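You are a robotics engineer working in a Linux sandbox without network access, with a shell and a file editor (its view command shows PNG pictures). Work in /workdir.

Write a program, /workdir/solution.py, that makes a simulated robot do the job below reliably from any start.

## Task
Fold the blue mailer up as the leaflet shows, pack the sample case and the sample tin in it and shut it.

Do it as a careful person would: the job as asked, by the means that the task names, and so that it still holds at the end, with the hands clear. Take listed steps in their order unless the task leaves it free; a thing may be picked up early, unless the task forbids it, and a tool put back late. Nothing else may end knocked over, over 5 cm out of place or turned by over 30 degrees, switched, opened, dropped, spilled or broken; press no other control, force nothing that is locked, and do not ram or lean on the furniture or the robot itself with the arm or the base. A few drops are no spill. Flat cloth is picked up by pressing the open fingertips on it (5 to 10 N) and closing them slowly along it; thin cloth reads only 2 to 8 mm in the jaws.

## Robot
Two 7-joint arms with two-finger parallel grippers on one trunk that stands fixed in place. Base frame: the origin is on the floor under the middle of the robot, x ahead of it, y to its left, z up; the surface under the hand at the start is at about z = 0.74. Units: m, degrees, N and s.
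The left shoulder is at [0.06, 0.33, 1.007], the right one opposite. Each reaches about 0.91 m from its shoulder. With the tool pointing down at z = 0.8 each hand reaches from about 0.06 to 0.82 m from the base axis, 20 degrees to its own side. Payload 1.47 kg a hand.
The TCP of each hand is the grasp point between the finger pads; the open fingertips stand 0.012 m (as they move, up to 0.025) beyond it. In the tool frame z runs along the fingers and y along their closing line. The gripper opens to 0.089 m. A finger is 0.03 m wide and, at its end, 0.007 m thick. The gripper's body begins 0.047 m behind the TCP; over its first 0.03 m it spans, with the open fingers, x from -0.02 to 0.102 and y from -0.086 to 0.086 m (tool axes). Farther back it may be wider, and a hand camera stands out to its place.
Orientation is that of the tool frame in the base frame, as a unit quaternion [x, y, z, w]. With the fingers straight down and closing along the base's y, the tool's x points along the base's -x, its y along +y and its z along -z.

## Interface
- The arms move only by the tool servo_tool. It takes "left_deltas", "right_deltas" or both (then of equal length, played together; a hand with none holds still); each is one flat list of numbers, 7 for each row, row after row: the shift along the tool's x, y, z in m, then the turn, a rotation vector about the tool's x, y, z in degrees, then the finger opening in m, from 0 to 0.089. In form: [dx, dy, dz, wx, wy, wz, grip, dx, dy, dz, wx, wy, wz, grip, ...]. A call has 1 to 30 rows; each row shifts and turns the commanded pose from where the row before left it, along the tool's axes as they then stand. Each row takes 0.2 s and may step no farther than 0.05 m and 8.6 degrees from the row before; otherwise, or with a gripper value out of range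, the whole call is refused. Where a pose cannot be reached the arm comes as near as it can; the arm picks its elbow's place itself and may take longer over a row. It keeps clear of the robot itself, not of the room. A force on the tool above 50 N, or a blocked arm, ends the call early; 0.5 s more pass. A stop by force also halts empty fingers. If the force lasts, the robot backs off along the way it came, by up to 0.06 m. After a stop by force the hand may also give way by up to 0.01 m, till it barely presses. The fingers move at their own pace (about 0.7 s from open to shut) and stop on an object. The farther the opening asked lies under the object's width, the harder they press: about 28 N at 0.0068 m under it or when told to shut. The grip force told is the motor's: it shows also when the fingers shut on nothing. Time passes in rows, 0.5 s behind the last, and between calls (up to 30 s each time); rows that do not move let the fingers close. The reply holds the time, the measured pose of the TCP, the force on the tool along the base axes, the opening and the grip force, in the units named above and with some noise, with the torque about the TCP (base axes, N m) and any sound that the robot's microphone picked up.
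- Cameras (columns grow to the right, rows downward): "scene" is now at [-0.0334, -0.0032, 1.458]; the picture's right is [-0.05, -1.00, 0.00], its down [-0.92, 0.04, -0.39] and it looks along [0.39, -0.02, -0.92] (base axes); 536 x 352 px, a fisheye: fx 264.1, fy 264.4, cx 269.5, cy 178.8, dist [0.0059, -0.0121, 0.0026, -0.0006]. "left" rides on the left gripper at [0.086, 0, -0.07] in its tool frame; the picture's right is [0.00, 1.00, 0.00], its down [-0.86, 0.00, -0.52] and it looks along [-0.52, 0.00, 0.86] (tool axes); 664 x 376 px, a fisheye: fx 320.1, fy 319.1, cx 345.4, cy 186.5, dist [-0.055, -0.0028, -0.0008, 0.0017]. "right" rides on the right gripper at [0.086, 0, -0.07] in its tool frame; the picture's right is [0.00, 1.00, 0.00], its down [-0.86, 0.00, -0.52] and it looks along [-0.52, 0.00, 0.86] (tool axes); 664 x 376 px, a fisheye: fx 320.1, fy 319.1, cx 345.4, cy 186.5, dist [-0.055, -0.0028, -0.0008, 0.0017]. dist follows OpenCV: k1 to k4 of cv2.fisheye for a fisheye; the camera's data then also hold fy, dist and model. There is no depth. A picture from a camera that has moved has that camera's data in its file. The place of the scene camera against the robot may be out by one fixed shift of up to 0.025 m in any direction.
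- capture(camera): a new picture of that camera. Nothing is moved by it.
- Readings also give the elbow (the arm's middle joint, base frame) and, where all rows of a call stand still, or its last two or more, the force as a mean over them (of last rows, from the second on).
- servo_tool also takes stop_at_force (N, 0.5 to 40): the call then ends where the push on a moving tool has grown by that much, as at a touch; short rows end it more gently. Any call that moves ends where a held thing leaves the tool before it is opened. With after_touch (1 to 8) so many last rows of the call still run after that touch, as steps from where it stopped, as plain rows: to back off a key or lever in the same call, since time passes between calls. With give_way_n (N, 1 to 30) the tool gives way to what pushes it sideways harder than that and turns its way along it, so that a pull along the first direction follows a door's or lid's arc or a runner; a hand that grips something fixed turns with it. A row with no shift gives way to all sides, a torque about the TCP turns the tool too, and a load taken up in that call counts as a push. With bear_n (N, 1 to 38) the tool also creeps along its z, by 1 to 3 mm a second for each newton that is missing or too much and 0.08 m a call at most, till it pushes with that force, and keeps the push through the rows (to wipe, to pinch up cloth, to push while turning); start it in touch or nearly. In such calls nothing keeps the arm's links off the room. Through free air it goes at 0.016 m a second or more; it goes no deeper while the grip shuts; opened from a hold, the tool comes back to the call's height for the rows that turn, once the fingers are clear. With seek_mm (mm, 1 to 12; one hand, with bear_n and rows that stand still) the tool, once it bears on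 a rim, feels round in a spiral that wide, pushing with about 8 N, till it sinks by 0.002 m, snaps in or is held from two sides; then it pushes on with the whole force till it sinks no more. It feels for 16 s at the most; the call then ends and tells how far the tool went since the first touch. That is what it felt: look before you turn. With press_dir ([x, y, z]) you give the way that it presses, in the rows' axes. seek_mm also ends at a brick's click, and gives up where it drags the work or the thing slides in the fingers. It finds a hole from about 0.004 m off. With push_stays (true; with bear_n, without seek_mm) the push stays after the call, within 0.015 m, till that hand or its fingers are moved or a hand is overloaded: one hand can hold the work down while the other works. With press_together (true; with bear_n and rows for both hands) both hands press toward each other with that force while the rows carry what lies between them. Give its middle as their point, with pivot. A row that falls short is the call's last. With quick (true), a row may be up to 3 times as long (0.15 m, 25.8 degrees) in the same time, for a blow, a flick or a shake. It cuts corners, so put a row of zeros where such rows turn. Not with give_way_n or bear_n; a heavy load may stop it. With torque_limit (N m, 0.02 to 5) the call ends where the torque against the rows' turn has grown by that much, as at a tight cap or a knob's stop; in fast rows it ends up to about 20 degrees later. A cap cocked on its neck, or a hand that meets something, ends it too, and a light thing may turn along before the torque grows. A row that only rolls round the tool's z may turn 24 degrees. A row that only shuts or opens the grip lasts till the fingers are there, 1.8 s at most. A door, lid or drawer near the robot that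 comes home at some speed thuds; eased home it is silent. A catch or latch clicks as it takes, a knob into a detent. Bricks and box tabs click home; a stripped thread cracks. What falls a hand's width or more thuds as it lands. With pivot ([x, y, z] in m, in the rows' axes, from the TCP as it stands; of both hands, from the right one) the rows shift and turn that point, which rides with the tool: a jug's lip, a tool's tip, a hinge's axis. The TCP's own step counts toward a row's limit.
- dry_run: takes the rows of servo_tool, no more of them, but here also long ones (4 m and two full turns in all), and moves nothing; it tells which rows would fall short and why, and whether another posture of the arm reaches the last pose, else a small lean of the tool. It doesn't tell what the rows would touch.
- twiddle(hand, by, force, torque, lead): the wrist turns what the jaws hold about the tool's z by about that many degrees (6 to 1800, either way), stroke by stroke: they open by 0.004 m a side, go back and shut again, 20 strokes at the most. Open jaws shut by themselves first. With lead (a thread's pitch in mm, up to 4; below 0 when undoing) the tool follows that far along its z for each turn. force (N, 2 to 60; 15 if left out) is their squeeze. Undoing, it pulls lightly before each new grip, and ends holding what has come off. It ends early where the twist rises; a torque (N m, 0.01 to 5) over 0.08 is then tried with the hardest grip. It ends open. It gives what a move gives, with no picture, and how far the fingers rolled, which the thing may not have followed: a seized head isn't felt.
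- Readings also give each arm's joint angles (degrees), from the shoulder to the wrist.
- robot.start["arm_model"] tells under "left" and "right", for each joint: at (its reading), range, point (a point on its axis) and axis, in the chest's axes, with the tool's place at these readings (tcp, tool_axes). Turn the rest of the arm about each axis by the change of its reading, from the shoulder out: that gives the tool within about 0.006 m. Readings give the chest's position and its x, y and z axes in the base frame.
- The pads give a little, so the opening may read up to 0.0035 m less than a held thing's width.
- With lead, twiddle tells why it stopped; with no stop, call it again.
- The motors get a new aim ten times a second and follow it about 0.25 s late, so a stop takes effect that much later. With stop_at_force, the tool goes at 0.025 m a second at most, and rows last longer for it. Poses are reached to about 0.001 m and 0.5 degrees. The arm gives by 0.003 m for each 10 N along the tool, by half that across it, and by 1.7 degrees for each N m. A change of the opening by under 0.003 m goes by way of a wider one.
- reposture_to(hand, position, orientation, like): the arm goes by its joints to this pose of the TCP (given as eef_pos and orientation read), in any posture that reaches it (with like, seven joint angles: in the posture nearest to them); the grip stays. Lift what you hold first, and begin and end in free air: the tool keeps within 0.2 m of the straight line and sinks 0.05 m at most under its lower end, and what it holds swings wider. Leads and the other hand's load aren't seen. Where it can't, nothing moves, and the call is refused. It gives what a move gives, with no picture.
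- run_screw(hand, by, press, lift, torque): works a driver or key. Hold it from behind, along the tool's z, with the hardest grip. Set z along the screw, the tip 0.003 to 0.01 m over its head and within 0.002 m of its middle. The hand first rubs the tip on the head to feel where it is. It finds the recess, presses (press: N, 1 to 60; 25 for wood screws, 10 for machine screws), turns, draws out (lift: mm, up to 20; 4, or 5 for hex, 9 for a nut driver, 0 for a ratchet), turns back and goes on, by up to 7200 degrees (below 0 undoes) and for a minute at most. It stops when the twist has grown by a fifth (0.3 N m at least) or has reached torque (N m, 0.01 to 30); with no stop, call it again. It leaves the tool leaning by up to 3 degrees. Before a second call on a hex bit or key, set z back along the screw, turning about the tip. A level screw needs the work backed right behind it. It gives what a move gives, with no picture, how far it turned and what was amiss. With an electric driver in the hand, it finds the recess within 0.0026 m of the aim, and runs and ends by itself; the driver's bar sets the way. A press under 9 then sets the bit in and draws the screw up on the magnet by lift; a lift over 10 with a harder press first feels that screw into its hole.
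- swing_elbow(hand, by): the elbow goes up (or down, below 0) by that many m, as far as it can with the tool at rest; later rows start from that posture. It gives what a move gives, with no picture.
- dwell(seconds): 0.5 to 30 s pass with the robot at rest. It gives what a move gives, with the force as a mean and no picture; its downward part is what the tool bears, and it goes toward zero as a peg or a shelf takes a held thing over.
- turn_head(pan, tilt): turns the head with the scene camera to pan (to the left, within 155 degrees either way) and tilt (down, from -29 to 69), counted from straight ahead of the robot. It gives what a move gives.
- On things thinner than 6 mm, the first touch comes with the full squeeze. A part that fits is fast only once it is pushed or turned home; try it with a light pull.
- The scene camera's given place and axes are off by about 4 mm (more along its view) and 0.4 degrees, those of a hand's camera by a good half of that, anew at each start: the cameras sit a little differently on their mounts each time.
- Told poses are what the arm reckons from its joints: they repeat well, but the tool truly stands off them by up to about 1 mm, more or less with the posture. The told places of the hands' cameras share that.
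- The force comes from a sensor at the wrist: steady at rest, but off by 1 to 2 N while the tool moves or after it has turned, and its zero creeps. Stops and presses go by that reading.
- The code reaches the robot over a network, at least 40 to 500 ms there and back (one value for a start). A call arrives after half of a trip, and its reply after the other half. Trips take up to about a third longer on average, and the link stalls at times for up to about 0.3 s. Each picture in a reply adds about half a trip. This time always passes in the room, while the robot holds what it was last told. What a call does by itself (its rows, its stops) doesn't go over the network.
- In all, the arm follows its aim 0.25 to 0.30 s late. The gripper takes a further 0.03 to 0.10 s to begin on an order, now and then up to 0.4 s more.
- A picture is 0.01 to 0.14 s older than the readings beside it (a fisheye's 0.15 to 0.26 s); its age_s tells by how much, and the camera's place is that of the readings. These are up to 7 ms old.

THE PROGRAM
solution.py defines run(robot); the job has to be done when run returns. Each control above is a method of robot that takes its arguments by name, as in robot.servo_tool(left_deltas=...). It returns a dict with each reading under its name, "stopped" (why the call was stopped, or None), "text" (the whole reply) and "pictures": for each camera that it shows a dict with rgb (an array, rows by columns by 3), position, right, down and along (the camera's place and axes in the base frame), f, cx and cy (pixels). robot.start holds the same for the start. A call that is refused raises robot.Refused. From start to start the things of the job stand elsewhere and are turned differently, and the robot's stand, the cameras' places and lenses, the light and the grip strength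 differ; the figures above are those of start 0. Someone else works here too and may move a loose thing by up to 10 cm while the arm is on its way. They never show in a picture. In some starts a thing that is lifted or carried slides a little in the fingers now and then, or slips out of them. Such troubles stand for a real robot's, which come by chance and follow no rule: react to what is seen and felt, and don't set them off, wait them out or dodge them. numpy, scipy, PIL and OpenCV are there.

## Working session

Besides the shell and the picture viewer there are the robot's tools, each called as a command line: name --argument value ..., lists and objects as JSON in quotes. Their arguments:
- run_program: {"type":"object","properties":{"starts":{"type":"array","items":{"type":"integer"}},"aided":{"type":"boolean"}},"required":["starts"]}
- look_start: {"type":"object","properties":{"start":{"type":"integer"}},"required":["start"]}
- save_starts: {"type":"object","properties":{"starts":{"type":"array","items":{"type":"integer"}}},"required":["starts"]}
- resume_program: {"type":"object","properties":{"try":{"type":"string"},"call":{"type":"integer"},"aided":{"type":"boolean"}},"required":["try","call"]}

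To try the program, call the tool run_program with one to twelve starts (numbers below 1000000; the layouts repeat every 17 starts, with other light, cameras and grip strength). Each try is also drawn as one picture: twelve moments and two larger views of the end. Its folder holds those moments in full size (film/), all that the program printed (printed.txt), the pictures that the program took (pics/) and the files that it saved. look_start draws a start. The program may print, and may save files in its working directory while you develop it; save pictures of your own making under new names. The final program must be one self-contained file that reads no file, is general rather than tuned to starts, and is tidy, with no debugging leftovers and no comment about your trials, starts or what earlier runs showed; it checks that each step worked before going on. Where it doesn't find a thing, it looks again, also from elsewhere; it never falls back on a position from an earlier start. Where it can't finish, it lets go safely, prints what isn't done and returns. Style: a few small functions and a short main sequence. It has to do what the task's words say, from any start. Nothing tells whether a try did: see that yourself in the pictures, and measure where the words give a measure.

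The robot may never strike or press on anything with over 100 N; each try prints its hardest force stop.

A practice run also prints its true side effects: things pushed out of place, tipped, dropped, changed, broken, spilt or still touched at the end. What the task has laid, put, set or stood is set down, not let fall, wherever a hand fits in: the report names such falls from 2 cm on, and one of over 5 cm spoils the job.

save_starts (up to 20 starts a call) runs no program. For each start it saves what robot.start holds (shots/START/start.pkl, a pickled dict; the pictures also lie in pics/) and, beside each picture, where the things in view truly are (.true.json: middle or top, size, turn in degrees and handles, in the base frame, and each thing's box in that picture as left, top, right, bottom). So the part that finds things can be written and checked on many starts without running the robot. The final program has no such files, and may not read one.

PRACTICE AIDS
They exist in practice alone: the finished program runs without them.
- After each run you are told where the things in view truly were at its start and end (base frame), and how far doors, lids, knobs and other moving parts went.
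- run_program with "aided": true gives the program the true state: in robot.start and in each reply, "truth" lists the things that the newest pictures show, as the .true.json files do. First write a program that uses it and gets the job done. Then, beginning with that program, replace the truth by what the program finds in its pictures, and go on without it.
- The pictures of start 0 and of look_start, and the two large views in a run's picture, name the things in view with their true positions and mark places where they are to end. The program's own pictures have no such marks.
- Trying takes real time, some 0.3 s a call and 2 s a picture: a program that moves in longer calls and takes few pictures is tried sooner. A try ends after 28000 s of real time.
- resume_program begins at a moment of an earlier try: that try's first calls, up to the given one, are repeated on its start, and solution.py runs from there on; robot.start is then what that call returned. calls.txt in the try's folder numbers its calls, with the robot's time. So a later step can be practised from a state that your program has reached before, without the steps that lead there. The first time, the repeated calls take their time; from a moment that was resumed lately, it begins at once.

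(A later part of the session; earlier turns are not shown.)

```bash
cd /workdir && cat p/fold.py
```

```text
# ---------------------------------------------------------------- folding

LOOK = (np.array([260.0, -20, 220]), turn(V, 10) @ lean(-V, 28, V), 0)
SECOND_LOOK = (np.array([140.0, -40, 250]), lean(-V, 10, U), 0)


def middle_of(place):
    return place[:2] + 40 * toward(place[2] + 90)[:2]


def stand_back(arms, pose=LOOK):
    """Take both hands up and out to where they see the mailer, with the arms in an easy posture."""
    tip, axes, opening = pose
    u, v = middle_of(arms.place)
    tip = np.array([tip[0], np.clip(v + tip[1], 420, 700), tip[2]])
    with arms.frame((np.clip(u, -60, 60), 0, 0)):
        with suppress(OutOfReach):
            arms.go_each({h: [np.maximum(arms.pose(h)[0], [-np.inf, 0, 180]), (tip, axes, opening)] for h in HANDS})
        for hand in HANDS:
            arms.elbow_up(hand, tip, axes)


def pin_base(arms, hand, u, v=0, tilt=0, opening=0):
    """Hold the mailer down on the table by its base."""
    z = 6 + 15 * sind(tilt)
    arms.go(hand, ([u, v, 180], lean(-V, tilt, -V), opening), [u, v, z + 15], step=30)
    arms.go(hand, [u, v, z], step=8)
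    arms.press(hand)


def pin_side(arms, hand, u, v, tilt):
    """Hold the mailer down by the top of a finished side wall."""
    arms.go(hand, ([u + 30, v, 130], lean(U, tilt, U), 0), [u, v, 78], step=30)
    arms.go(hand, [u, v, 67], step=5)
    arms.press(hand, 20, tilt / 2)


def lift_wings(arms):
    """Lift the lid's wings off the table by their edges, so that a finger fits under them."""
    def edge(r, z):
        return pad_at([82.2 + r, 180, z], lean(U, 5, V), 60)
    arms.go_both(edge(60, 60), edge(60, 8))
    arms.go_both(edge(60, -2), edge(48, -2), step=3)
    arms.go_both(*[edge(53 * cosd(a) - 5, 53 * sind(a) - 1) for a in range(3, 43, 3)])
    arms.go_both(edge(63, 35), edge(63, 75), step=12)


def raise_back_wall(arms):
    def fork(a):
        axes = lean(U, 45 + a / 8, V)
        axes = turn(axes[:, 2], -0.75 * a) @ axes
        opening = WIDE - a / 4
        return [89, 54, 1.5] + turn(U, a) @ [0, 126, 3.5] - axes[:, 1] * opening / 2, axes, opening
    scoop = lean(U, 45, V)
    arms.go("right", pad_at([143, 180, 40], scoop, WIDE), pad_at([143, 180, 5], scoop, WIDE), step=20)
    arms.go("right", fork(0), step=5)
    arms.go("right", *[fork(a) for a in range(5, 106, 5)])
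    arms.wait(3)
    arms.go("right", *[fork(a) for a in range(95, 64, -10)], fork(65)[0] + [70, 0, 10])


def crease_back_wall(arms, over):
    def stick(a, gap=0):
        u, radius, side, tilt = (np.interp(a, [105, 138, 155], x) for x in ([76, 30, 30], [46, 42, 40], [25, 50, 50], [60, 32, 32]))
        return on_flap([u, 54, 1.5], V, UP, radius, a, lean(toward(side), tilt, V), gap)
    tip, axes, _ = stick(64, 8)
    arms.go("right", (tip + 115 * U, axes, 0), tip)
    arms.go("right", *[stick(a) for a in np.linspace(70, over, 19)])
    arms.insist("right")
    arms.wait(10)
    arms.go("right", *[stick(a, 3) for a in range(140, 74, -8)], tip + 115 * U)


def crease_front_wall(arms, over):
    def leaning(tilt):
        return lean(-V, tilt, toward(20))
    def stick(a):
        return on_flap([65, -54, 1.5], -V, UP, np.interp(a, [70, 115, 155], [47, 54, 48]), a, leaning(27))
    def edge(a, gap=-4):
        offset = lean(-V, 17, U) @ [0, 16.5 + gap, 24 - a / 8]
        return [65, -54, 1.5] + 62 * (UP * sind(a) - V * cosd(a)) + offset, leaning(17), 0
    aside = ([140, -25, 150], leaning(12), 0)
    arms.go("right", aside, (edge(0, 12)[0] + 110 * UP, leaning(17), 0), edge(0, 12), step=30)
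    arms.go("right", *[edge(a) for a in range(0, 61, 4)], step=5)
    arms.go("right", *[stick(a) for a in np.linspace(70, over, 18)])
    arms.insist("right")
    arms.wait(8)
    arms.go("right", *[stick(a) for a in range(140, 74, -10)], [80, -90, 110], aside)


def fold_flap_in(arms, hand, hinge, radius, start, over):
    """Fold a flap with an upright hinge inward: one finger sweeps it round while the other backs its panel."""
    inward, axes = -np.sign(hinge[1]) * V, lean(U, 68, -U)
    def clip(a):
        opening = 3.5 + radius * sind(a) if a > 90 else np.interp(a, [0, 90], [0, 3.5 + radius])
        pad = hinge + (radius * cosd(a) + 7 * sind(min(a, 90))) * U + (radius * sind(a) + np.interp(a, [0, 90], [-13, 2])) * inward
        return pad - inward * opening / 2, axes, opening
    tip = hinge + 25 * U - start * inward
    arms.go(hand, (tip + [80, 0, 60], axes, 0), tip + 60 * U, tip)
    for part in np.split(np.linspace(-20, over, 21), 3):
        arms.go(hand, *[clip(a) for a in part], step=7)
    arms.wait(5)
    arms.go(hand, *[clip(a) for a in range(150, 79, -10)], clip(80)[0] + [60, 0, 20], step=15)


def lift_side(arms, hand):
    def edge(u, z, tilt=4, opening=70):
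        return pad_at([u, 0, z], lean(U, tilt, V), opening)
    def scoop(a):
        return edge(93.2 + 110 * cosd(a), 110 * sind(a), 45, WIDE)
    arms.go(hand, edge(250, 70), edge(236, 8))
    arms.go(hand, edge(236, -2.5), edge(217, -2.5), step=3)
    arms.go(hand, *[edge(153 + 64 * cosd(a), 64 * sind(a) - 2) for a in range(3, 55, 3)])
    arms.go(hand, edge(240, 50), edge(245, 30, 45, WIDE), edge(235, 5, 45, WIDE), step=15)
    arms.go(hand, edge(205, 5, 45, WIDE), step=5)
    arms.go(hand, *[scoop(a) for a in range(5, 96, 5)])
    arms.wait(3)
    arms.go(hand, *[scoop(a) for a in range(85, 44, -10)], edge(230, 110, 45, WIDE))


def roll_side(arms, hand):
    def outer(u, z, tilt, opening):
        axes = turn(U, 20 * (1 - tilt / 70)) @ lean(U, tilt, V)
        return np.array([u, 0, z]) - axes[:, 1] * opening / 2, axes, opening
    arms.go(hand, outer(235, 120, 55, 0), outer(230, 75, 55, 0))
    arms.go(hand, outer(165, 70, 55, 0), step=12)
    arms.go(hand, *[outer(*w) for w in ((135, 80, 55, 0), (115, 65, 50, 30), (105, 52, 45, 50), (101, 50, 35, 50), (95, 50, 0, 50), (95, 35, 0, 48), (95, 26, 0, 40))], step=6)
    arms.go(hand, *[outer(min(95, 90 + g / 2), 26, 0, g) for g in (34, 28, 22, 16, 12, 8, 4, 0)])
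    arms.wait(3)
    arms.go(hand, outer(105, 26, 0, 30), outer(105, 90, 0, 30), step=20)


def seat_tabs(arms, hand, v):
    """Press on the top of a rolled wall, so that its tabs snap into the slots."""
    arms.go(hand, ([88, v, 92], lean(-V, 20, V), 0), step=20)
    arms.go(hand, [88, v, 74], step=5)
    arms.press(hand, 28)
    arms.wait(3)
    arms.go(hand, [88, v, 100])


LID_HINGE = np.array([0, 54, 64.6])


def crease_tuck(arms, hand):
    def grip(back, ahead, opening=6, depth=5):
        axes = lean(-V, ahead, -U)
        return LID_HINGE + 104.6 * (UP * cosd(back) + V * sind(back)) - depth * axes[:, 2], axes, opening
    arms.go(hand, ([170, 60, 270], upright(-U), WIDE), grip(8, 0, WIDE, 85), grip(8, 0, WIDE))
    arms.go(hand, grip(8, 0))
    arms.go(hand, *[grip(8 + 62 * part, 48 * part) for part in np.linspace(0, 1, 20)])
    arms.wait(3)
    arms.go(hand, *[grip(70 - 30 * part, 48 - 28 * part) for part in np.linspace(0, 1, 8)])
    arms.go(hand, grip(40, 20, 40), grip(40, 20, 40, 80))


def lower_lid(arms, hand):
    """Push the lid forward till its wings are inside and it stays half shut."""
    def behind(a, gap=0):
        return on_flap(LID_HINGE, UP, -V, 78, a, lean(U, 20, U), gap)
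    arms.go(hand, ([200, 120, 230], lean(U, 20, U), 0), [170, 160, 150], [50, 160, 135])
    arms.go(hand, behind(8), *[behind(a) for a in range(12, 69, 4)], step=8)
    arms.wait(4)
    arms.go(hand, behind(50), behind(30), behind(30, 40), step=12)


def tuck_lid_in(arms, hand, lid, tuck):
    """Clasp the lid and its flap, steer the flap in behind the front wall, and press the lid home."""
    def clasp(lid, tuck, opening, gap=0):
        point = LID_HINGE + turn(U, lid) @ ([0, 0, 104.6] + turn(U, tuck) @ [0, 1.5 + gap, 32])
        return pad_at(point, lean(-V, 10, U), opening)
    def push(lid, tilt, gap=0):
        axes = lean(V, tilt, U)
        return LID_HINGE + turn(U, lid) @ [0, 3 + gap, 48] + 40 * axes[:, 1], axes, 80
    arms.go(hand, clasp(lid, tuck, 55, 60), clasp(lid, tuck, 55, 8))
    way = (44, 80, 50), (50, 101, 49), (54, 115, 47), (62, 116, 54), (69, 114, 63)
    arms.go(hand, *[clasp(*w) for w in way], push(70, -7), push(73, 5), push(83, 12), push(95, 12), step=3)
    arms.wait(15)
    arms.go(hand, push(92, 12, 20), step=3)


# ---------------------------------------------------------------- carrying the blank

# Pairs of places on the blank's outline for the two hands: u, v and the way out.
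GRIPS = [((154.5, 60.5, 37), (-154.5, -60.5, -143)), ((154.5, -60.5, -37), (-154.5, 60.5, 143)),
         ((94, 222, 45), (-154.5, -60.5, -135)), ((-94, 222, 135), (154.5, -60.5, -45)),
         ((35, 284.5, 90), (35, -123.5, -90)), ((150.5, 179, 0), (-150.5, 179, 180))]
END_GRIP = ((239, 0, 0), (-239, 0, 180))


def grip_suits(grip, place, eyes, skew):
    """Whether both fingers are on the table, in reach and about side by side."""
    left, right = sorted(tuple(place[:2] + turn(UP, place[2])[:2, :2] @ end[:2]) for end in grip)
    return abs(heading(np.subtract(right, left))) < skew and all(
        v > eyes.table_edge + 20 and np.hypot(sign * u - SHOULDER[0], v - SHOULDER[1]) < 700
        for sign, (u, v) in ((-1, left), (1, right)))


def plan_slide(start, goal, eyes):
    """The grip and the place that bring the blank's turn nearest to the goal's in one go."""
    for skew in (32, 50):
        for part in np.linspace(1, 0.05, 39):
            end = np.array([*goal[:2], start[2] + part * wrap(goal[2] - start[2])])
            if part < 1:
                end[:2] = [0, min(eyes.table_edge + 175, eyes.leaflet - 265)] - 52 * toward(end[2] + 90)[:2]
            for grip in GRIPS:
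                if all(grip_suits(grip, place, eyes, skew) for place in np.linspace(start, end, 7)):
                    return grip, end
    raise Failed("the blank lies where the hands can't take it")


def slide(arms, eyes, grip, goal):
    """Take the blank between the shut fingers of both hands and slide it over the table."""
    start = arms.place
    change = np.r_[goal[:2] - start[:2], wrap(goal[2] - start[2])]
    ends = dict(zip(HANDS, sorted(grip, key=lambda end: toward(-start[2])[:2] @ end[:2])))

    def pose(hand, part, gap, z):
        u, v, outward = ends[hand]
        camera = np.sign(toward(start[2] + change[2] / 2) @ [-0.4 * SIGN[hand], 1, 0]) * toward(part * change[2])
        tip = turn(UP, part * change[2]) @ ([u, v, z] + gap * toward(outward))
        return own(hand, tip + turn(UP, -start[2]) @ [*part * change[:2], 0], upright(camera), 0)

    def move(*way, step=40):
        arms.go_each({h: [pose(h, *w) for w in way] for h in HANDS}, step)

    move((0, 16, 100), (0, 16, 10))
    eyes.confirm()
    move((0, 16, -1.5), (0, -3, -1.5), step=4)
    move(*[(part, -3, -1.5) for part in np.linspace(0, 1, 25)])
    move((1, 6, -1.5), (1, 6, 8), step=5)


# ---------------------------------------------------------------- handling the samples

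def item_grip(hand, name, place):
    """Tool axes and jaw width for an item. Far out the hand leans, and may take the case by its ends."""
    away = place[:2] * [SIGN[hand], 1] - SHOULDER[:2]
    tilt, along = np.clip((np.linalg.norm(away) - 660) / 3, 0, 45), 90 + SIGN[hand] * (place[2] - 90)
    camera = heading(away) + (wrap(along - heading(away), 90 if tilt else 180) if name == "case" else 0)
    width = 52 if name == "tin" else 45 if abs(wrap(camera - along, 180)) < 45 else 70
    return lean(-toward(camera), tilt, toward(camera)), width


def pick_up(arms, eyes, name, place):
    """Grasp an item, looking again from just above it. Returns the hand and the width that it holds."""
    hand = HANDS[int(place[0] > 0)]
    for over in (130, 45, 45):
        axes, width = item_grip(hand, name, place)
        tip = np.array([SIGN[hand] * place[0], place[1], 4 + 13 * abs(axes[2, 0])])
        arms.go(hand, (tip + over * UP, axes, min(width + 28, WIDE)), tip + 32 * UP)
        seen = eyes.spot(name, eyes.capture(hand), place, 1, 320)
        if seen is None:
            raise Blocked(f"the sample {name} has moved")
        moved, place = np.linalg.norm((seen - place)[:2]), seen
        if moved < 6:
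            break
    tip[:2] = SIGN[hand] * place[0], place[1]
    arms.go(hand, tip + 20 * UP, tip, step=5, stop_at_force=10)
    if arms.tip(hand)[2] > tip[2] + 6:
        raise Blocked(f"a finger came down on the sample {name}")
    arms.go(hand, *[(tip, axes, width - 10)] * 6)
    if abs(arms.opening(hand) - width + 1) > 4:
        open_jaws(arms, hand, WIDE)
        raise Blocked(f"the sample {name} is not square in the jaws")
    return hand, width


def open_jaws(arms, hand, opening):
    arms.go(hand, *[(*arms.pose(hand)[:2], opening)] * 4)


def set_down(arms, hand, width):
    """Lower the held item till it stands, and let go. Keeps it, and returns False, if it stands on something high."""
    if arms.opening(hand) < width - 6:
        raise Blocked("the sample slipped out of the fingers")
    u, v, _ = arms.pose(hand)[0]
    if not arms.go(hand, [u, v, min(20, arms.pose(hand)[0][2])], step=5, stop_at_force=6):
        arms.go(hand, [u, v, -2], step=2, stop_at_force=4)
    if arms.tip(hand)[2] > 21:
        return False
    open_jaws(arms, hand, width + 7)
    arms.go(hand, arms.pose(hand)[0] + 90 * UP, step=15)
    return True
```

```bash
cd /workdir && cat p/job.py && cat p/dev.py && cat build.sh && cat ed.py && cat sm.sh st.sh
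```

```text
# ---------------------------------------------------------------- the steps
# Each step makes one attempt, looks, and returns whether it worked. Later attempts bend a crease further.

ROOM = (0, 0, 0)
PACKING = {"case": (31, 4, -90), "tin": (-36, 2, -135)}


def find_mailer(arms, eyes, attempt):
    with arms.frame(ROOM):
        with suppress(OutOfReach):
            arms.go_both([420, 440, 300])
        for hand in HANDS:
            arms.elbow_up(hand, [420, 400, 230], upright(V))
    eyes.survey()
    eyes.look()
    return True


def put_aside(arms, eyes, hand, width):
    with arms.frame(ROOM):
        tip = arms.pose(hand)[0] + 16 * UP
        arms.go(hand, tip, [eyes.far_side[hand], np.clip(tip[1], eyes.table_edge + 120, 620), tip[2]], step=12)
        if not set_down(arms, hand, width):
            raise Failed("there is no room to put the sample down")


def clear_away(arms, eyes, attempt, name):
    """Move a sample out to the side, if it lies where the hands need room."""
    def clear(place):
        return abs(place[0]) > eyes.far_side[HANDS[int(place[0] > 0)]] - 30 and place[1] < 660
    place = eyes.find(name)
    if clear(place):
        return True
    with arms.frame(ROOM):
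        put_aside(arms, eyes, *pick_up(arms, eyes, name, place))
    return clear(eyes.find(name))


def lay_at_edge(arms, eyes, attempt):
    """Slide the blank square, its lid away and its front wall jutting out over the table's edge."""
    goal = np.array([0, eyes.table_edge + 85, 0])
    for _ in range(8):
        if np.all(abs(np.r_[arms.place[:2] - goal[:2], wrap(arms.place[2])]) < [30, 7, 3]):
            return True
        grip, place = plan_slide(arms.place, goal, eyes)
        slide(arms, eyes, grip, place)
        arms.work_at(place)
        eyes.look()
    return False


def loosen_wings(arms, eyes, attempt):
    lift_wings(arms)
    eyes.look({"left wing": 15, "right wing": 15})
    return eyes.angles["right wing"] > 9


def fold_back_wall(arms, eyes, attempt):
    pin_base(arms, "left", 0, -28, 18, 50)
    eyes.confirm()
    if eyes.angles["back"] < 65:
        raise_back_wall(arms)
    crease_back_wall(arms, 157 + 2 * attempt)
    eyes.look({"back": 90, "lid": -35, "left back ear": -33, "right back ear": -33})
    return eyes.angles["back"] > 85


def fold_front_wall(arms, eyes, attempt):
    pin_base(arms, "left", 45, 27, 8, 50)
    eyes.confirm()
    crease_front_wall(arms, 153 + 3 * attempt)
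    eyes.look({"front": 92, "left front ear": -33, "right front ear": -33})
    return eyes.angles["front"] > 85


def slide_from_edge(arms, eyes, attempt):
    goal = np.array([0, max(min(530, eyes.leaflet - 230), eyes.table_edge + 85), 0])
    if goal[1] > arms.place[1] + 15:
        slide(arms, eyes, END_GRIP, goal)
        arms.work_at(goal)
        eyes.look()
    return goal[1] < arms.place[1] + 15


def fold_ear(arms, eyes, attempt, hand, wall):
    pin_base(arms, OTHER[hand], 55)
    eyes.confirm()
    fold_flap_in(arms, hand, np.array([90, 54 if wall == "back" else -54, 24]), 32, 50, 159 + 4 * attempt)
    eyes.look({f"{hand} {wall} ear": 90})
    return eyes.angles[f"{hand} {wall} ear"] > 75


def raise_side(arms, eyes, attempt, hand):
    pin_base(arms, OTHER[hand], 55)
    eyes.confirm()
    lift_side(arms, hand)
    eyes.look({hand + " outer": 40, hand + " inner": 20})
    return eyes.angles[hand + " outer"] > 25


def lock_side(arms, eyes, attempt, hand):
    """Roll a side wall over the ears till its two tabs click into their slots."""
    if eyes.angles[OTHER[hand] + " outer"] > 80:
        pin_side(arms, OTHER[hand], 90, 0, 6)
    else:
        pin_base(arms, OTHER[hand], 63)
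    eyes.confirm()
    clicks = arms.clicks
    roll_side(arms, hand)
    for v in (10, -20, 30):
        seat_tabs(arms, hand, v)
        if arms.clicks >= clicks + 2:
            break
    eyes.look({f"{hand} {part}": 90 for part in ("outer", "top", "inner", "front ear", "back ear")})
    return arms.clicks > clicks and eyes.angles[hand + " outer"] > 80


def fold_wing(arms, eyes, attempt, hand):
    pin_base(arms, OTHER[hand], 20, -18, 8)
    eyes.confirm()
    fold_flap_in(arms, hand, np.array([82.2, 54, 102]), 35, 70, 169 + 3 * attempt)
    eyes.look({hand + " wing": 95, "lid": -5})
    return eyes.angles[hand + " wing"] > 88


def fold_tuck(arms, eyes, attempt):
    pin_side(arms, "left", 90, -36, 8)
    eyes.confirm()
    crease_tuck(arms, "right")
    eyes.look({"tuck": 58, "lid": -35})
    return eyes.angles["tuck"] > 40 and eyes.angles["lid"] < -15


def pack(arms, eyes, attempt, name):
    def inside(place):
        return np.all(abs(turn(UP, -arms.place[2])[:2, :2] @ (place - arms.place)[:2]) < [70, 40])
    place = eyes.find(name)
    if inside(place):
        return True
    with arms.frame(ROOM):
        hand, width = pick_up(arms, eyes, name, place)
    (tip, axes, opening), (u, v, camera) = arms.pose(hand), PACKING[name]
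    over_box = ([SIGN[hand] * u, v, 95], upright(toward(camera)), opening)
    fits = width < 60 and abs(axes[2, 0]) < sind(3)
    if fits:
        arms.go(hand, tip + 16 * UP, ([230, v, 20], *over_box[1:]), [190, v, 95], over_box, step=15)
    if not (fits and set_down(arms, hand, width)):
        put_aside(arms, eyes, hand, width)
    eyes.look()
    return inside(eyes.find(name))


def half_shut(arms, eyes, attempt):
    pin_side(arms, "left", 100, 0, 23)
    eyes.confirm()
    lower_lid(arms, "right")
    eyes.look({"lid": 38, "tuck": 60})
    return eyes.angles["lid"] > 28


def shut(arms, eyes, attempt):
    pin_side(arms, "left", 100, 0, 23)
    eyes.confirm()
    tuck_lid_in(arms, "right", eyes.angles["lid"] + eyes.angles["back"] - 90, eyes.angles["tuck"])
    eyes.look({"lid": 89, "tuck": 91})
    return eyes.angles["lid"] + eyes.angles["back"] > 172


SIDES = ("right", "left")
STEPS = [("find the mailer", find_mailer),
         *[(f"move the {name} out of the way", partial(clear_away, name=name)) for name in PACKING],
         ("lay the blank square", lay_at_edge),
         ("lift the lid's wings", loosen_wings),
         ("fold up the back wall", fold_back_wall),
         ("fold up the front wall", fold_front_wall),
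         ("slide the mailer back from the table's edge", slide_from_edge),
         *[(f"fold in the {h} {w} ear", partial(fold_ear, hand=h, wall=w)) for h in SIDES for w in ("front", "back")],
         *[(f"raise the {h} side wall", partial(raise_side, hand=h)) for h in HANDS],
         *[(f"lock the {h} side wall", partial(lock_side, hand=h)) for h in SIDES],
         *[(f"fold in the {h} wing", partial(fold_wing, hand=h)) for h in HANDS],
         ("fold the tuck flap", fold_tuck),
         *[(f"pack the {name}", partial(pack, name=name)) for name in PACKING],
         ("lower the lid", half_shut),
         ("shut the lid", shut)]


def see_through(step, arms, eyes):
    why = "it did not come out right"
    for attempt in range(4):
        try:
            if step(arms, eyes, attempt):
                return
        except Blocked as trouble:
            why = trouble
            eyes.look()
    raise Failed(why)


def run(robot):
    arms = Arms(robot)
    eyes = Eyes(arms)
    for index, (what, step) in enumerate(STEPS):
        try:
            see_through(step, arms, eyes)
        except (Failed, robot.Refused) as why:
            print(f"Could not {what}: {why}. Not done: {'; '.join(what for what, _ in STEPS[index:])}.")
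            stand_back(arms)
            return
    print("The mailer is folded, packed and shut.")


# ---------------------------------------------------------------- DEV
import pickle, os, sys, time, traceback
np.set_printoptions(precision=1, suppress=True, linewidth=200)
def log(*a):
    with open('log.txt', 'a') as f: f.write(' '.join(str(x) for x in a) + '\n')
F = lambda v, p=0: ','.join('%.*f' % (p, x) for x in v)
NCALL = [0]; SEEN = {}; LOOKS = []; OVERRIDE = False
TN = {'back': 'back wall', 'front': 'front wall', 'lid': 'lid', 'tuck': 'tuck flap'}
for h in HANDS: TN.update({h + ' back ear': h + ' back ear', h + ' front ear': h + ' front ear', h + ' wing': h + ' lid wing', h + ' outer': h + ' outer wall', h + ' top': h + ' wall top', h + ' inner': h + ' inner wall'})
AB = lambda n: ''.join(w[0] for w in n.split()) if ' ' in n else n
def truth(a): return {t['name'].replace('blue mailer ', ''): t for t in a.read.get('truth', [])}
def true_place(a):
    T = truth(a); m = T['blue mailer']; A = [(0, 0)]; B = [m['centre'][:2]]
    for n, uv in {'front wall': (0, -54), 'back wall': (0, 54), 'right outer wall': (93.2, 0), 'left outer wall': (-93.2, 0), 'lid': (0, 117.1), 'tuck flap': (0, 221.7),
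                  'right wall top': (156.3, 0), 'left wall top': (-156.3, 0), 'right inner wall': (163.2, 0), 'left inner wall': (-163.2, 0)}.items():
        if n in T and T[n]['pivot'][2] < 0.7445: A.append(uv); B.append(T[n]['pivot'][:2])
    A = np.array(A) @ [1, 1j] / 1000; B = np.array(B) @ [1, 1j]
    t = np.angle(np.sum((B - B.mean()) * np.conj(A - A.mean())) + 0.003 * np.exp(1j * np.radians(m['yaw'])))
    o = B.mean() - A.mean() * np.exp(1j * t)
    return np.array([-o.imag * 1000, o.real * 1000, wrap(np.degrees(t) + 90)])
def off(a, p=None):
    d = true_place(a) - (a.place if p is None else p); d[2] = wrap(d[2]); return d
_call = Arms.call
def _logged(self, name, **k):
    r = _call(self, name, **k); NCALL[0] += 1
    st = [f for f in traceback.extract_stack() if f.name not in ('_logged', 'play', 'go', 'go_each', 'go_both', 'wait', '<listcomp>', 'move')]
    s = ''; T = truth(self)
    for n, t in TN.items():
        if t in T and abs(T[t]['now'] - SEEN.get(n, 0)) > 1.5: SEEN[n] = T[t]['now']; s += ' %s=%.0f' % (AB(n), SEEN[n])
    if 'blue mailer' in T and self.place[1]: s = F(off(self)) + (' tilt%d' % T['blue mailer']['tilt'] if T['blue mailer']['tilt'] else '') + s
    if st[-1].name != 'capture' or '=' in s:
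        log('  %s:%d #%d t%.0f' % (st[-1].name, st[-1].lineno, NCALL[0], self.read['clock']), *['%s %s F%s g%.0f' % (h[0].upper(), F(self.tip(h)), F(self.force(h)), self.opening(h)) for h in HANDS if self.tip(h)[2] < 200], '|', s, r.get('heard') or '')
    if r.get('stopped') and 'as was asked' not in r['stopped']: log('!', NCALL[0], st[-1].name, r['stopped'][:90])
    for l in r['text'].split('\n'):
        if not l.startswith(('left_', 'right_', 'clock', 'chest', 'head', 'taken', 'heard', 'stop')) and 'allow a turn' not in l: log('|', NCALL[0], st[-1].name, l[:160])
    for h in HANDS:
        q = np.array(self.read[h + '_joint angles'])
        if h + '_deltas' in k and np.minimum(q - [-175, -116, -175, -3, -175, -95, -175], [175, 118, 175, 181, 175, 178, 175] - q).min() < 6: log('JOINTS', NCALL[0], st[-1].name, h, q.round())
    return r
Arms.call = _logged
_fit = Eyes.fit
def _fitted(self, views, place, expected):
    t0 = time.process_time(); bad, x = _fit(self, views, place, expected); a = self.arms; T = truth(a); tx = None
    s = ' '.join('%s=%.0f' % (AB(n), v) for n, v in zip(PANELS, x[3:]) if n in expected or abs(v - self.angles[n]) > 5)
    if 'blue mailer' in T:
        tx = np.r_[x[:3] + off(a, x[:3]), [T[TN[n]]['now'] if TN[n] in T else SEEN.get(n, 0) for n in PANELS]]
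        s += ' ERR ' + F((x - tx)[:3], 1) + ' ' + ' '.join('%s%+.0f' % (AB(n), e) for n, e in zip(PANELS, (x - tx)[3:]) if abs(e) > 3.5)
    log('LOOK #%d %s bad%.3f %.0fs' % (NCALL[0], F(x[:3]), bad, time.process_time() - t0), s)
    LOOKS.append(dict(call=NCALL[0], pics=[(v.camera, dict(v.picture, rgb=cv2.imencode('.png', v.picture['rgb'])[1])) for v in views], mounts=self.mounts, place=place, angles=dict(self.angles), expected=expected, depth=(self.table_edge, self.leaflet), x=x, true=tx))
    pickle.dump(LOOKS[-1], open('look%03d.pkl' % NCALL[0], 'wb'))
    if OVERRIDE and tx is not None and (bad >= .04 or abs(x - tx)[:3].max() > 3 or any(abs(e) > 8 for n, e in zip(PANELS, (x - tx)[3:]) if n in expected)):
        log('OVERRIDE'); return 0, tx
    return bad, x
Eyes.fit = _fitted
_match = match_item
def match_item(view, name):
    r = _match(view, name); log('  match', name, view.camera, '%.2f' % r[0], F(r[1:])); return r
def _step(i, what, step):
    def go(arms, eyes, attempt):
        log('STEP', i, what, attempt, '#%d t%.0f' % (NCALL[0], arms.read['clock']))
        if attempt == 0: open('state.txt', 'a').write(repr((i, NCALL[0], arms.place.tolist(), {k: float(v) for k, v in eyes.angles.items()}, {k: v.tolist() for k, v in eyes.mounts.items()}, float(eyes.table_edge or 0), float(eyes.leaflet or 0), {k: float(v) for k, v in (eyes.far_side or {}).items()})) + '\n')
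        if attempt > MAXTRY or i >= STOP: raise Failed('dev stop')
        try: return step(arms, eyes, attempt)
        except Exception as e: log('EXC', repr(e)[:150]); raise
    return what[:0] + str(i), go
STEPS = [_step(i, *s) for i, s in enumerate(STEPS)]
MAXTRY = 2; STOP = 99
def resume(state):
    global STEPS
    STEPS = STEPS[state[0]:]; init = Eyes.__init__; NCALL[0] = state[1]
    def again(self, arms):
        init(self, arms); arms.work_at(state[2]); self.angles = state[3]; self.mounts = {k: np.array(v) for k, v in state[4].items()}; self.table_edge, self.leaflet, self.far_side = (*state[5:], dict(left=430, right=480))[:3]; SEEN.update(state[3])
    Eyes.__init__ = again
#!/bin/bash
# build.sh [final | RUNDIR STEP [extra python]]
cd /workdir
cat p/motion.py p/see.py p/fold.py p/job.py > solution.py
[ "$1" = final ] && exit 0
cat p/dev.py >> solution.py
if [ -n "$2" ]; then l=$(grep "^($2," runs/$1/state.txt); echo "resume($l)" >> solution.py; echo "resume $1 at call $(echo $l | cut -d, -f2)"; fi
[ -n "$3" ] && echo "$3" >> solution.py
exit 0
def sub(f,*pairs):
    f='/workdir/p/'+f+'.py';s=open(f).read()
    for a,b in zip(pairs[::2],pairs[1::2]):
        if isinstance(a,tuple): i=s.index(a[0]);a=s[i:s.index(a[1],i+1) if a[1] else None]
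        assert a in s,a
        s=s.replace(a,b)
    open(f,'w').write(s)
#!/bin/bash
# short summary of a run: sm.sh NNN [from step]
for d in /workdir/runs/$1_*; do echo "== $(basename $d)"; sed -n "/STEP ${2:-0} /,\$p" $d/log.txt | grep -v "^  " | grep -v "held thing" | sed -E 's/^STEP ([0-9]+) .* ([0-9]) #([0-9]+) t.*/@\1.\2/; s/^LOOK #[0-9]+ //; s/ bad0.00[0-9]//; s/ [0-9]s / /; s/ ERR .*//' | tr '\n' ' ' | sed 's/ @/\n@/g' | cut -c1-${3:-200} | tr '\n' ';'; echo; done
#!/bin/bash
# st.sh RUN STEP ATTEMPT : the log of one attempt
awk -v s=$2 -v a=$3 '/^STEP/{p=($2==s && $(NF-2)==a)} p' /workdir/runs/$1/log.txt | grep -v "| *$" | awk '{k=$1; if(k~/^press/ && pk~/^press/ && pl!~/=|click/){pl=$0} else {if(pl)print pl; pl=$0}; pk=k} END{print pl}' | sed -E 's/^  //; s/:[0-9]+ #/ #/; s/ t[0-9]+//' | cut -c1-${4:-150}
```

```bash
cd /workdir && cat p/see.py
```

```text
# ---------------------------------------------------------------- the mailer's shape

def mirrored(half):
    return half + [(-u, v) for u, v in half[::-1]]


def panel_tree():
    """Each panel's parent, its hinge (way out and distance from the middle) and its outline in the flat blank."""
    tree = {"back": ("base", V, 54, mirrored([(90, 54), (90, 117.1)])),
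            "front": ("base", -V, 54, mirrored([(90, -54), (90, -117), (11, -117), (5, -107)])),
            "lid": ("back", V, 117.1, mirrored([(82.2, 117.1), (82.2, 221.7)])),
            "tuck": ("lid", V, 221.7, mirrored([(77.6, 221.7), (77.6, 259), (71, 272), (58, 278)]))}
    ear = [(90, 56.5), (139.5, 56.5), (139.5, 99), (115, 113), (90, 115)]
    wing = [(82.2, 118), (100, 123), (119, 139), (135.6, 162), (135.6, 195.5), (82.2, 214)]
    for side, sign in SIGN.items():
        for name, parent, distance, outline in (
                ("back ear", "back", 90, ear),
                ("front ear", "front", 90, [(u, -v) for u, v in ear]),
                ("wing", "lid", 82.2, wing),
                ("outer", "base", 93.2, [(93.2, -55.5), (156.3, -55.5), (156.3, 55.5), (93.2, 55.5)]),
                ("top", side + " outer", 156.3, [(156.3, -51), (163.2, -51), (163.2, 51), (156.3, 51)]),
                ("inner", side + " top", 163.2, [(163.2, -51), (224.3, -48.3), (224.3, 48.3), (163.2, 51)])):
            tree[side + " " + name] = (parent, sign * U, distance, [(sign * u, v) for u, v in outline])
    return tree


PANELS = panel_tree()
BASE = mirrored([(93.2, -54), (93.2, 54)])


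def card_faces(place, angles):
    """The corners (in the room) and the normal of each panel, with the hinges at these angles."""
    frames = {"base": (turn(UP, place[2]), np.array([*place[:2], 1.5]), BASE)}
    for (name, (parent, out, distance, outline)), angle in zip(PANELS.items(), angles):
        axes, origin, _ = frames[parent]
        folded = axes @ turn([out[1], -out[0], 0], angle)
        frames[name] = (folded, origin + (axes - folded) @ out * distance, outline)
    return [(origin + outline @ axes.T[:2], axes[:, 2]) for axes, origin, outline in frames.values()]


# ---------------------------------------------------------------- pictures

WOOD = np.array([170, 130, 80])
CAMERAS = (*HANDS, "scene")


class View:
    """A picture, and its camera's place in the room as corrected by `mount` (a shift and a turn)."""

    def __init__(self, camera, picture, mount):
        self.camera, self.picture = camera, picture
        told = ROOM_AXES.T @ np.column_stack([picture[key] for key in ("right", "down", "along")])
        self.position = ROOM_AXES.T @ (picture["position"] - ROOM_ORIGIN) * 1000 + told @ mount[:3]
        self.axes = told @ mount_turn(mount)

    def flatten(self, middle, z, pixel=1.25, size=512):
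        """Resample the picture onto a level square and sort its colours."""
        self.z, self.pixel, self.corner = z, pixel, np.array(middle[:2]) - pixel * (size - 1) / 2
        u, v = np.meshgrid(*(self.corner[:, None] + pixel * np.arange(size)))
        rays = (np.dstack([u, v, np.full_like(u, z)]) - self.position) @ self.axes
        radius = np.hypot(rays[..., 0], rays[..., 1]) + 1e-9
        angle = np.arctan2(radius, rays[..., 2])
        lens = self.picture
        scale = angle * np.polyval([*lens["dist"][::-1], 1], angle ** 2) / radius
        pixels = rays[..., :2] * scale[..., None] * [lens["f"], lens["fy"]] + [lens["cx"], lens["cy"]]
        self.sort_colours(cv2.remap(np.float32(lens["rgb"]), np.float32(pixels), None, cv2.INTER_LINEAR))
        return self

    def sort_colours(self, rgb):
        warm = (rgb[..., 0] > 1.4 * rgb[..., 2]) & (rgb[..., 0] > 60)
        self.rgb = rgb * np.float32(WOOD / np.median(rgb[warm], axis=0)) if warm.mean() > 0.03 else rgb
        red, green, blue = cv2.split(self.rgb)
        tint = (blue - red) / (blue + red + 12)
        self.green = green - np.maximum(red, blue) > 0.1 * green + 2
        self.blue = np.clip(0.55 + tint / 0.35, 0, 1) * ~self.green
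        self.wood = (tint < -0.2) & (red > 50) & ~self.green
        self.pale = ((abs(tint) < 0.17) & ~self.green) * np.clip(red / 60, 0, 1)
        telling = np.uint8(self.wood | (self.blue == 1))
        self.known = np.float32(cv2.morphologyEx(telling, cv2.MORPH_CLOSE, np.ones((7, 7))))

    def keep_between(self, near, far):
        """Trust only what is seen against this stretch of the table."""
        v = self.corner[1] + self.pixel * np.arange(len(self.known))
        on_table = v + (v - self.position[1]) * self.z / (self.position[2] - self.z)
        self.known[(on_table < near) | (on_table > far)] = 0

    def outline(self, faces, mount):
        """The card as it would show in the square, if the camera were off by a further `mount`."""
        image = np.zeros(self.blue.shape, np.float32)
        position, back = self.position + self.axes @ mount[:3], self.axes @ mount_turn(mount) @ self.axes.T
        for corners, normal in faces:
            rays = (corners - position + normal * np.copysign(1.5, normal @ (position - corners[0]))) @ back
            points = self.position[:2] + rays[:, :2] * (self.z - self.position[2]) / np.minimum(rays[:, 2:], -10)
            cv2.fillPoly(image, [np.int32((points - self.corner) / self.pixel * 16)], 1, shift=4)
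        return (image + cv2.erode(image, cv2.getStructuringElement(cv2.MORPH_CROSS, (3, 3)))) / 2

    def misfit(self, faces, mount, cells):
        """Where the card should show and doesn't, or the reverse, summed up in cells. The robot counts for neither."""
        difference = (self.outline(faces, mount) - self.blue) * self.known
        weight = len(difference) / cells * (0.4 if self.camera == "scene" else 1)
        return weight * cv2.resize(difference, (cells, cells), interpolation=cv2.INTER_AREA).ravel()

    def unexplained(self, faces):
        card = self.outline(faces, np.zeros(6))
        wrong = np.uint8(abs(card - self.blue) * self.known > 0.7)
        return cv2.morphologyEx(wrong, cv2.MORPH_OPEN, np.ones((6, 6))).sum() / (card.sum() + 1)


def mount_turn(mount):
    """The turn of a camera on its mount, given in tenths of a degree."""
    return cv2.Rodrigues(np.radians(mount[3:] / 10))[0]


def settle(misfit, guess, doubt):
    """Gauss-Newton from coarse to fine. `doubt` tells how far each number may be from its guess."""
    free, x = np.flatnonzero(doubt), np.array(guess, float)
    for cells, step in ((16, 5), (32, 2.5), (64, 1.5)):
        for _ in range(6):
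            slopes = np.array([misfit(x + d, cells) - misfit(x - d, cells) for d in np.eye(len(x))[free] * step]) / 2 / step
            prior = (step / doubt[free]) ** 2
            change = np.linalg.solve(slopes @ slopes.T + np.diag(prior), slopes @ misfit(x, cells) + prior * (x - guess)[free])
            x[free] -= np.clip(change, -3 * step, 3 * step)
            if abs(change).max() < step / 8:
                break
    return x


def best_match(scores):
    """Of score maps by angle, the highest score with its pixel and angle."""
    return max((cv2.minMaxLoc(score)[1::2] + (angle,) for angle, score in scores.items()))


def match_item(view, name):
    """Score, place and turn of the best match for an item's top: a pale label in a green rim, or a pale disc."""
    across, along = np.mgrid[-46:46.1:view.pixel, -46:46.1:view.pixel]
    colours = (view.pale + 0.7 * view.green, view.green) if name == "case" else (view.pale, view.wood | (view.blue == 1))
    scores = {}
    for angle in range(0, 180, 3) if name == "case" else [0]:
        x, y = along * cosd(angle) + across * sind(angle), across * cosd(angle) - along * sind(angle)
        out = np.maximum(abs(x) - 28.5, abs(y) - 16) if name == "case" else np.hypot(x, y) - 26
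        scores[angle] = np.prod([cv2.filter2D(np.float32(colour), -1, np.float32(part / part.sum()))
                                 for colour, part in zip(colours, (out < 0, abs(out - 3) < 3))], axis=0)
    score, pixel, angle = best_match(scores)
    return score, *(view.corner + np.array(pixel) * view.pixel), angle


def free_table(scene):
    """Where the table begins, how far ahead it is free (up to the leaflet), and its left and right ends."""
    view = scene.flatten((0, 650), 0, 2, 600)
    middle = slice(160, 440)
    lit = view.wood & (view.rgb[..., 0] > 100) | (view.blue == 1)
    first = np.argmax(lit[:, middle].mean(axis=1) > 0.7)
    ends = np.flatnonzero(lit[first + 5:first + 40].mean(axis=0) > 0.5)[[0, -1]]
    pale = cv2.morphologyEx(np.uint8(view.pale[first + 150:, middle]), cv2.MORPH_OPEN, np.ones((5, 5)))
    patches = cv2.connectedComponentsWithStats(pale)[2][1:]
    last = first + 150 + min(patches[patches[:, cv2.CC_STAT_AREA] > 2500, cv2.CC_STAT_TOP], default=100)
    return *view.corner[1] + view.pixel * np.array([first, last]), view.corner[0] + view.pixel * ends


def search_card(scene, angles, turns):
    """Rough place of the mailer, wherever it lies."""
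    view = scene.flatten((0, 560), 3, 4, 255)
    evidence = np.float32(view.blue == 1) - view.wood
    scores = {a: cv2.filter2D(evidence, -1, view.outline(card_faces((0, 560, a), angles), np.zeros(6)),
                              borderType=cv2.BORDER_CONSTANT) for a in turns}
    _, pixel, angle = best_match(scores)
    return np.array([*view.corner + np.array(pixel) * view.pixel, angle])


class Eyes:
    """Finds the things. Keeps the mailer's hinge angles, and keeps the arms' work frame on the mailer."""

    def __init__(self, arms):
        self.arms = arms
        self.mounts = dict.fromkeys(CAMERAS, np.zeros(6))
        self.angles = dict.fromkeys(PANELS, 0.0)
        self.table_edge = self.leaflet = self.far_side = None

    def capture(self, *cameras):
        self.arms.wait(0.5)
        return [View(c, self.arms.call("capture", camera=c)["pictures"][c], self.mounts[c]) for c in cameras]

    def survey(self):
        """Find the table and the flat blank. The blank's known outline also shows how the cameras sit."""
        arms = self.arms
        arms.call("turn_head", pan=0, tilt=52)
        views = self.capture("scene")
        arms.work_at(search_card(views[0], self.angles.values(), range(-180, 180, 5)))
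        for pose in (SECOND_LOOK, LOOK):
            stand_back(arms, pose)
            views += self.capture(*HANDS)
        for view in views:
            view.flatten(middle_of(arms.place), 3)

        def misfit(x, cells):
            faces, mounts = card_faces(x[:3], self.angles.values()), dict(zip(CAMERAS, x[3:].reshape(3, 6)))
            return np.concatenate([view.misfit(faces, mounts[view.camera], cells) for view in views])

        x = settle(misfit, np.r_[arms.place, np.zeros(18)], np.r_[30, 30, 5, [2, 2, 3, 3, 3, 3] * 2, 15, 15, 15, 4, 4, 4])
        arms.work_at(x[:3])
        self.mounts = {c: self.mounts[c] + change for c, change in zip(CAMERAS, x[3:].reshape(3, 6))}
        self.table_edge, self.leaflet, ends = free_table(View("scene", views[0].picture, self.mounts["scene"]))
        self.far_side = dict(zip(HANDS, np.clip(abs(ends) - 70, 400, 480)))

    def fit(self, views, place, expected):
        """The place and angles that fit the views best, and the share of the card that they leave unexplained."""
        for view in views:
            view.flatten(middle_of(place), 30).keep_between(self.table_edge, self.leaflet)

        def misfit(x, cells):
            faces = card_faces(x[:3], x[3:])
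            return np.concatenate([view.misfit(faces, np.zeros(6), cells) for view in views])

        def cost(x):
            return np.sum(misfit(x, 32) ** 2)

        doubt = np.array([10, 10, 5] + [20 if name in expected or name == "lid" else 3 for name in PANELS])
        guess = np.r_[place, list({**self.angles, **expected}.values())]
        x = settle(misfit, guess, doubt)
        for i in np.flatnonzero(doubt == 20):
            other = min((np.r_[x[:i], a, x[i + 1:]] for a in range(-45, 121, 15)), key=cost)
            if abs(other[i] - x[i]) > 15 and cost(other) < cost(x) - 50:
                x = settle(misfit, other, doubt)
        return np.mean([view.unexplained(card_faces(x[:3], x[3:])) for view in views]), x

    def look(self, expected=()):
        """Take the hands clear and measure the mailer. `expected` holds the angles that should have changed."""
        arms, expected = self.arms, dict(expected)
        for pose in (LOOK, SECOND_LOOK, LOOK):
            stand_back(arms, pose)
            views = self.capture(*CAMERAS)
            unexplained, x = self.fit(views, arms.place, expected)
            if unexplained < 0.04:
                arms.work_at(x[:3])
                self.angles = dict(zip(PANELS, x[3:]))
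                return views
            arms.work_at(search_card(views[-1], {**self.angles, **expected}.values(), arms.place[2] + np.arange(-60, 61, 5)))
        raise Failed("the mailer can't be made out")

    def confirm(self):
        """Make sure that nobody has moved the mailer since the last look."""
        seen = search_card(*self.capture("scene"), self.angles.values(), [self.arms.place[2]])
        if np.linalg.norm(seen - self.arms.place) > 12:
            raise Blocked("the mailer has moved")

    def spot(self, name, views, middle=(0, 600), pixel=2, size=600):
        """An item's place and turn in the room, or None if the views don't show it."""
        score, *place = max(match_item(view.flatten(middle, 18, pixel, size), name) for view in views)
        return np.array(place) if score > 0.5 else None

    def find(self, name):
        for shift in ((0, 0, 0), (120, 150, 0), (120, -150, 0), (-130, 0, 20)):
            stand_back(self.arms, (LOOK[0] + shift, *LOOK[1:]))
            place = self.spot(name, self.capture(*HANDS))
            if place is not None:
                return place
        raise Failed(f"the sample {name} can't be found")
```

```bash
cd /workdir; ls runs | tail -20; cat /tmp/x.py
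```

```text
031_start14
031_start3
031_start5
031_start6
032_start14
032_start16
032_start4
032_start5
032_start9
033_start9
034_start0
034_start11
034_start5
034_start9
035_start0
035_start3
035_start5
035_start7
035_start9
036_start5
def run(robot):
    arms = Arms(robot); eyes = Eyes(arms); hand='left'
    def outer(u, z, tilt, opening):
        axes = turn(U, 20 * (1 - tilt / 70)) @ lean(U, tilt, V)
        return np.array([u, 0, z]) - axes[:, 1] * opening / 2, axes, opening
    arms.go(hand, outer(235, 120, 55, 0), outer(230, 75, 55, 0))
    arms.go(hand, outer(165, 70, 55, 0), step=12)
    rows = arms.plan(hand, [outer(*w) for w in ((135, 80, 55, 0), (115, 65, 50, 30), (105, 52, 45, 50), (101, 50, 35, 50), (95, 50, 0, 50), (95, 35, 0, 48), (95, 26, 0, 40))], 6)
    for i in range(0, len(rows), 2):
        arms.play({hand: rows[i:i+2]}); T=truth(arms); log('   ', {AB(n): T[TN[n]]['now'] for n in ('back','front','lid','left wing','left back ear','left front ear') if TN[n] in T})
        if i in (10,14,18): eyes.capture('left','right')
```

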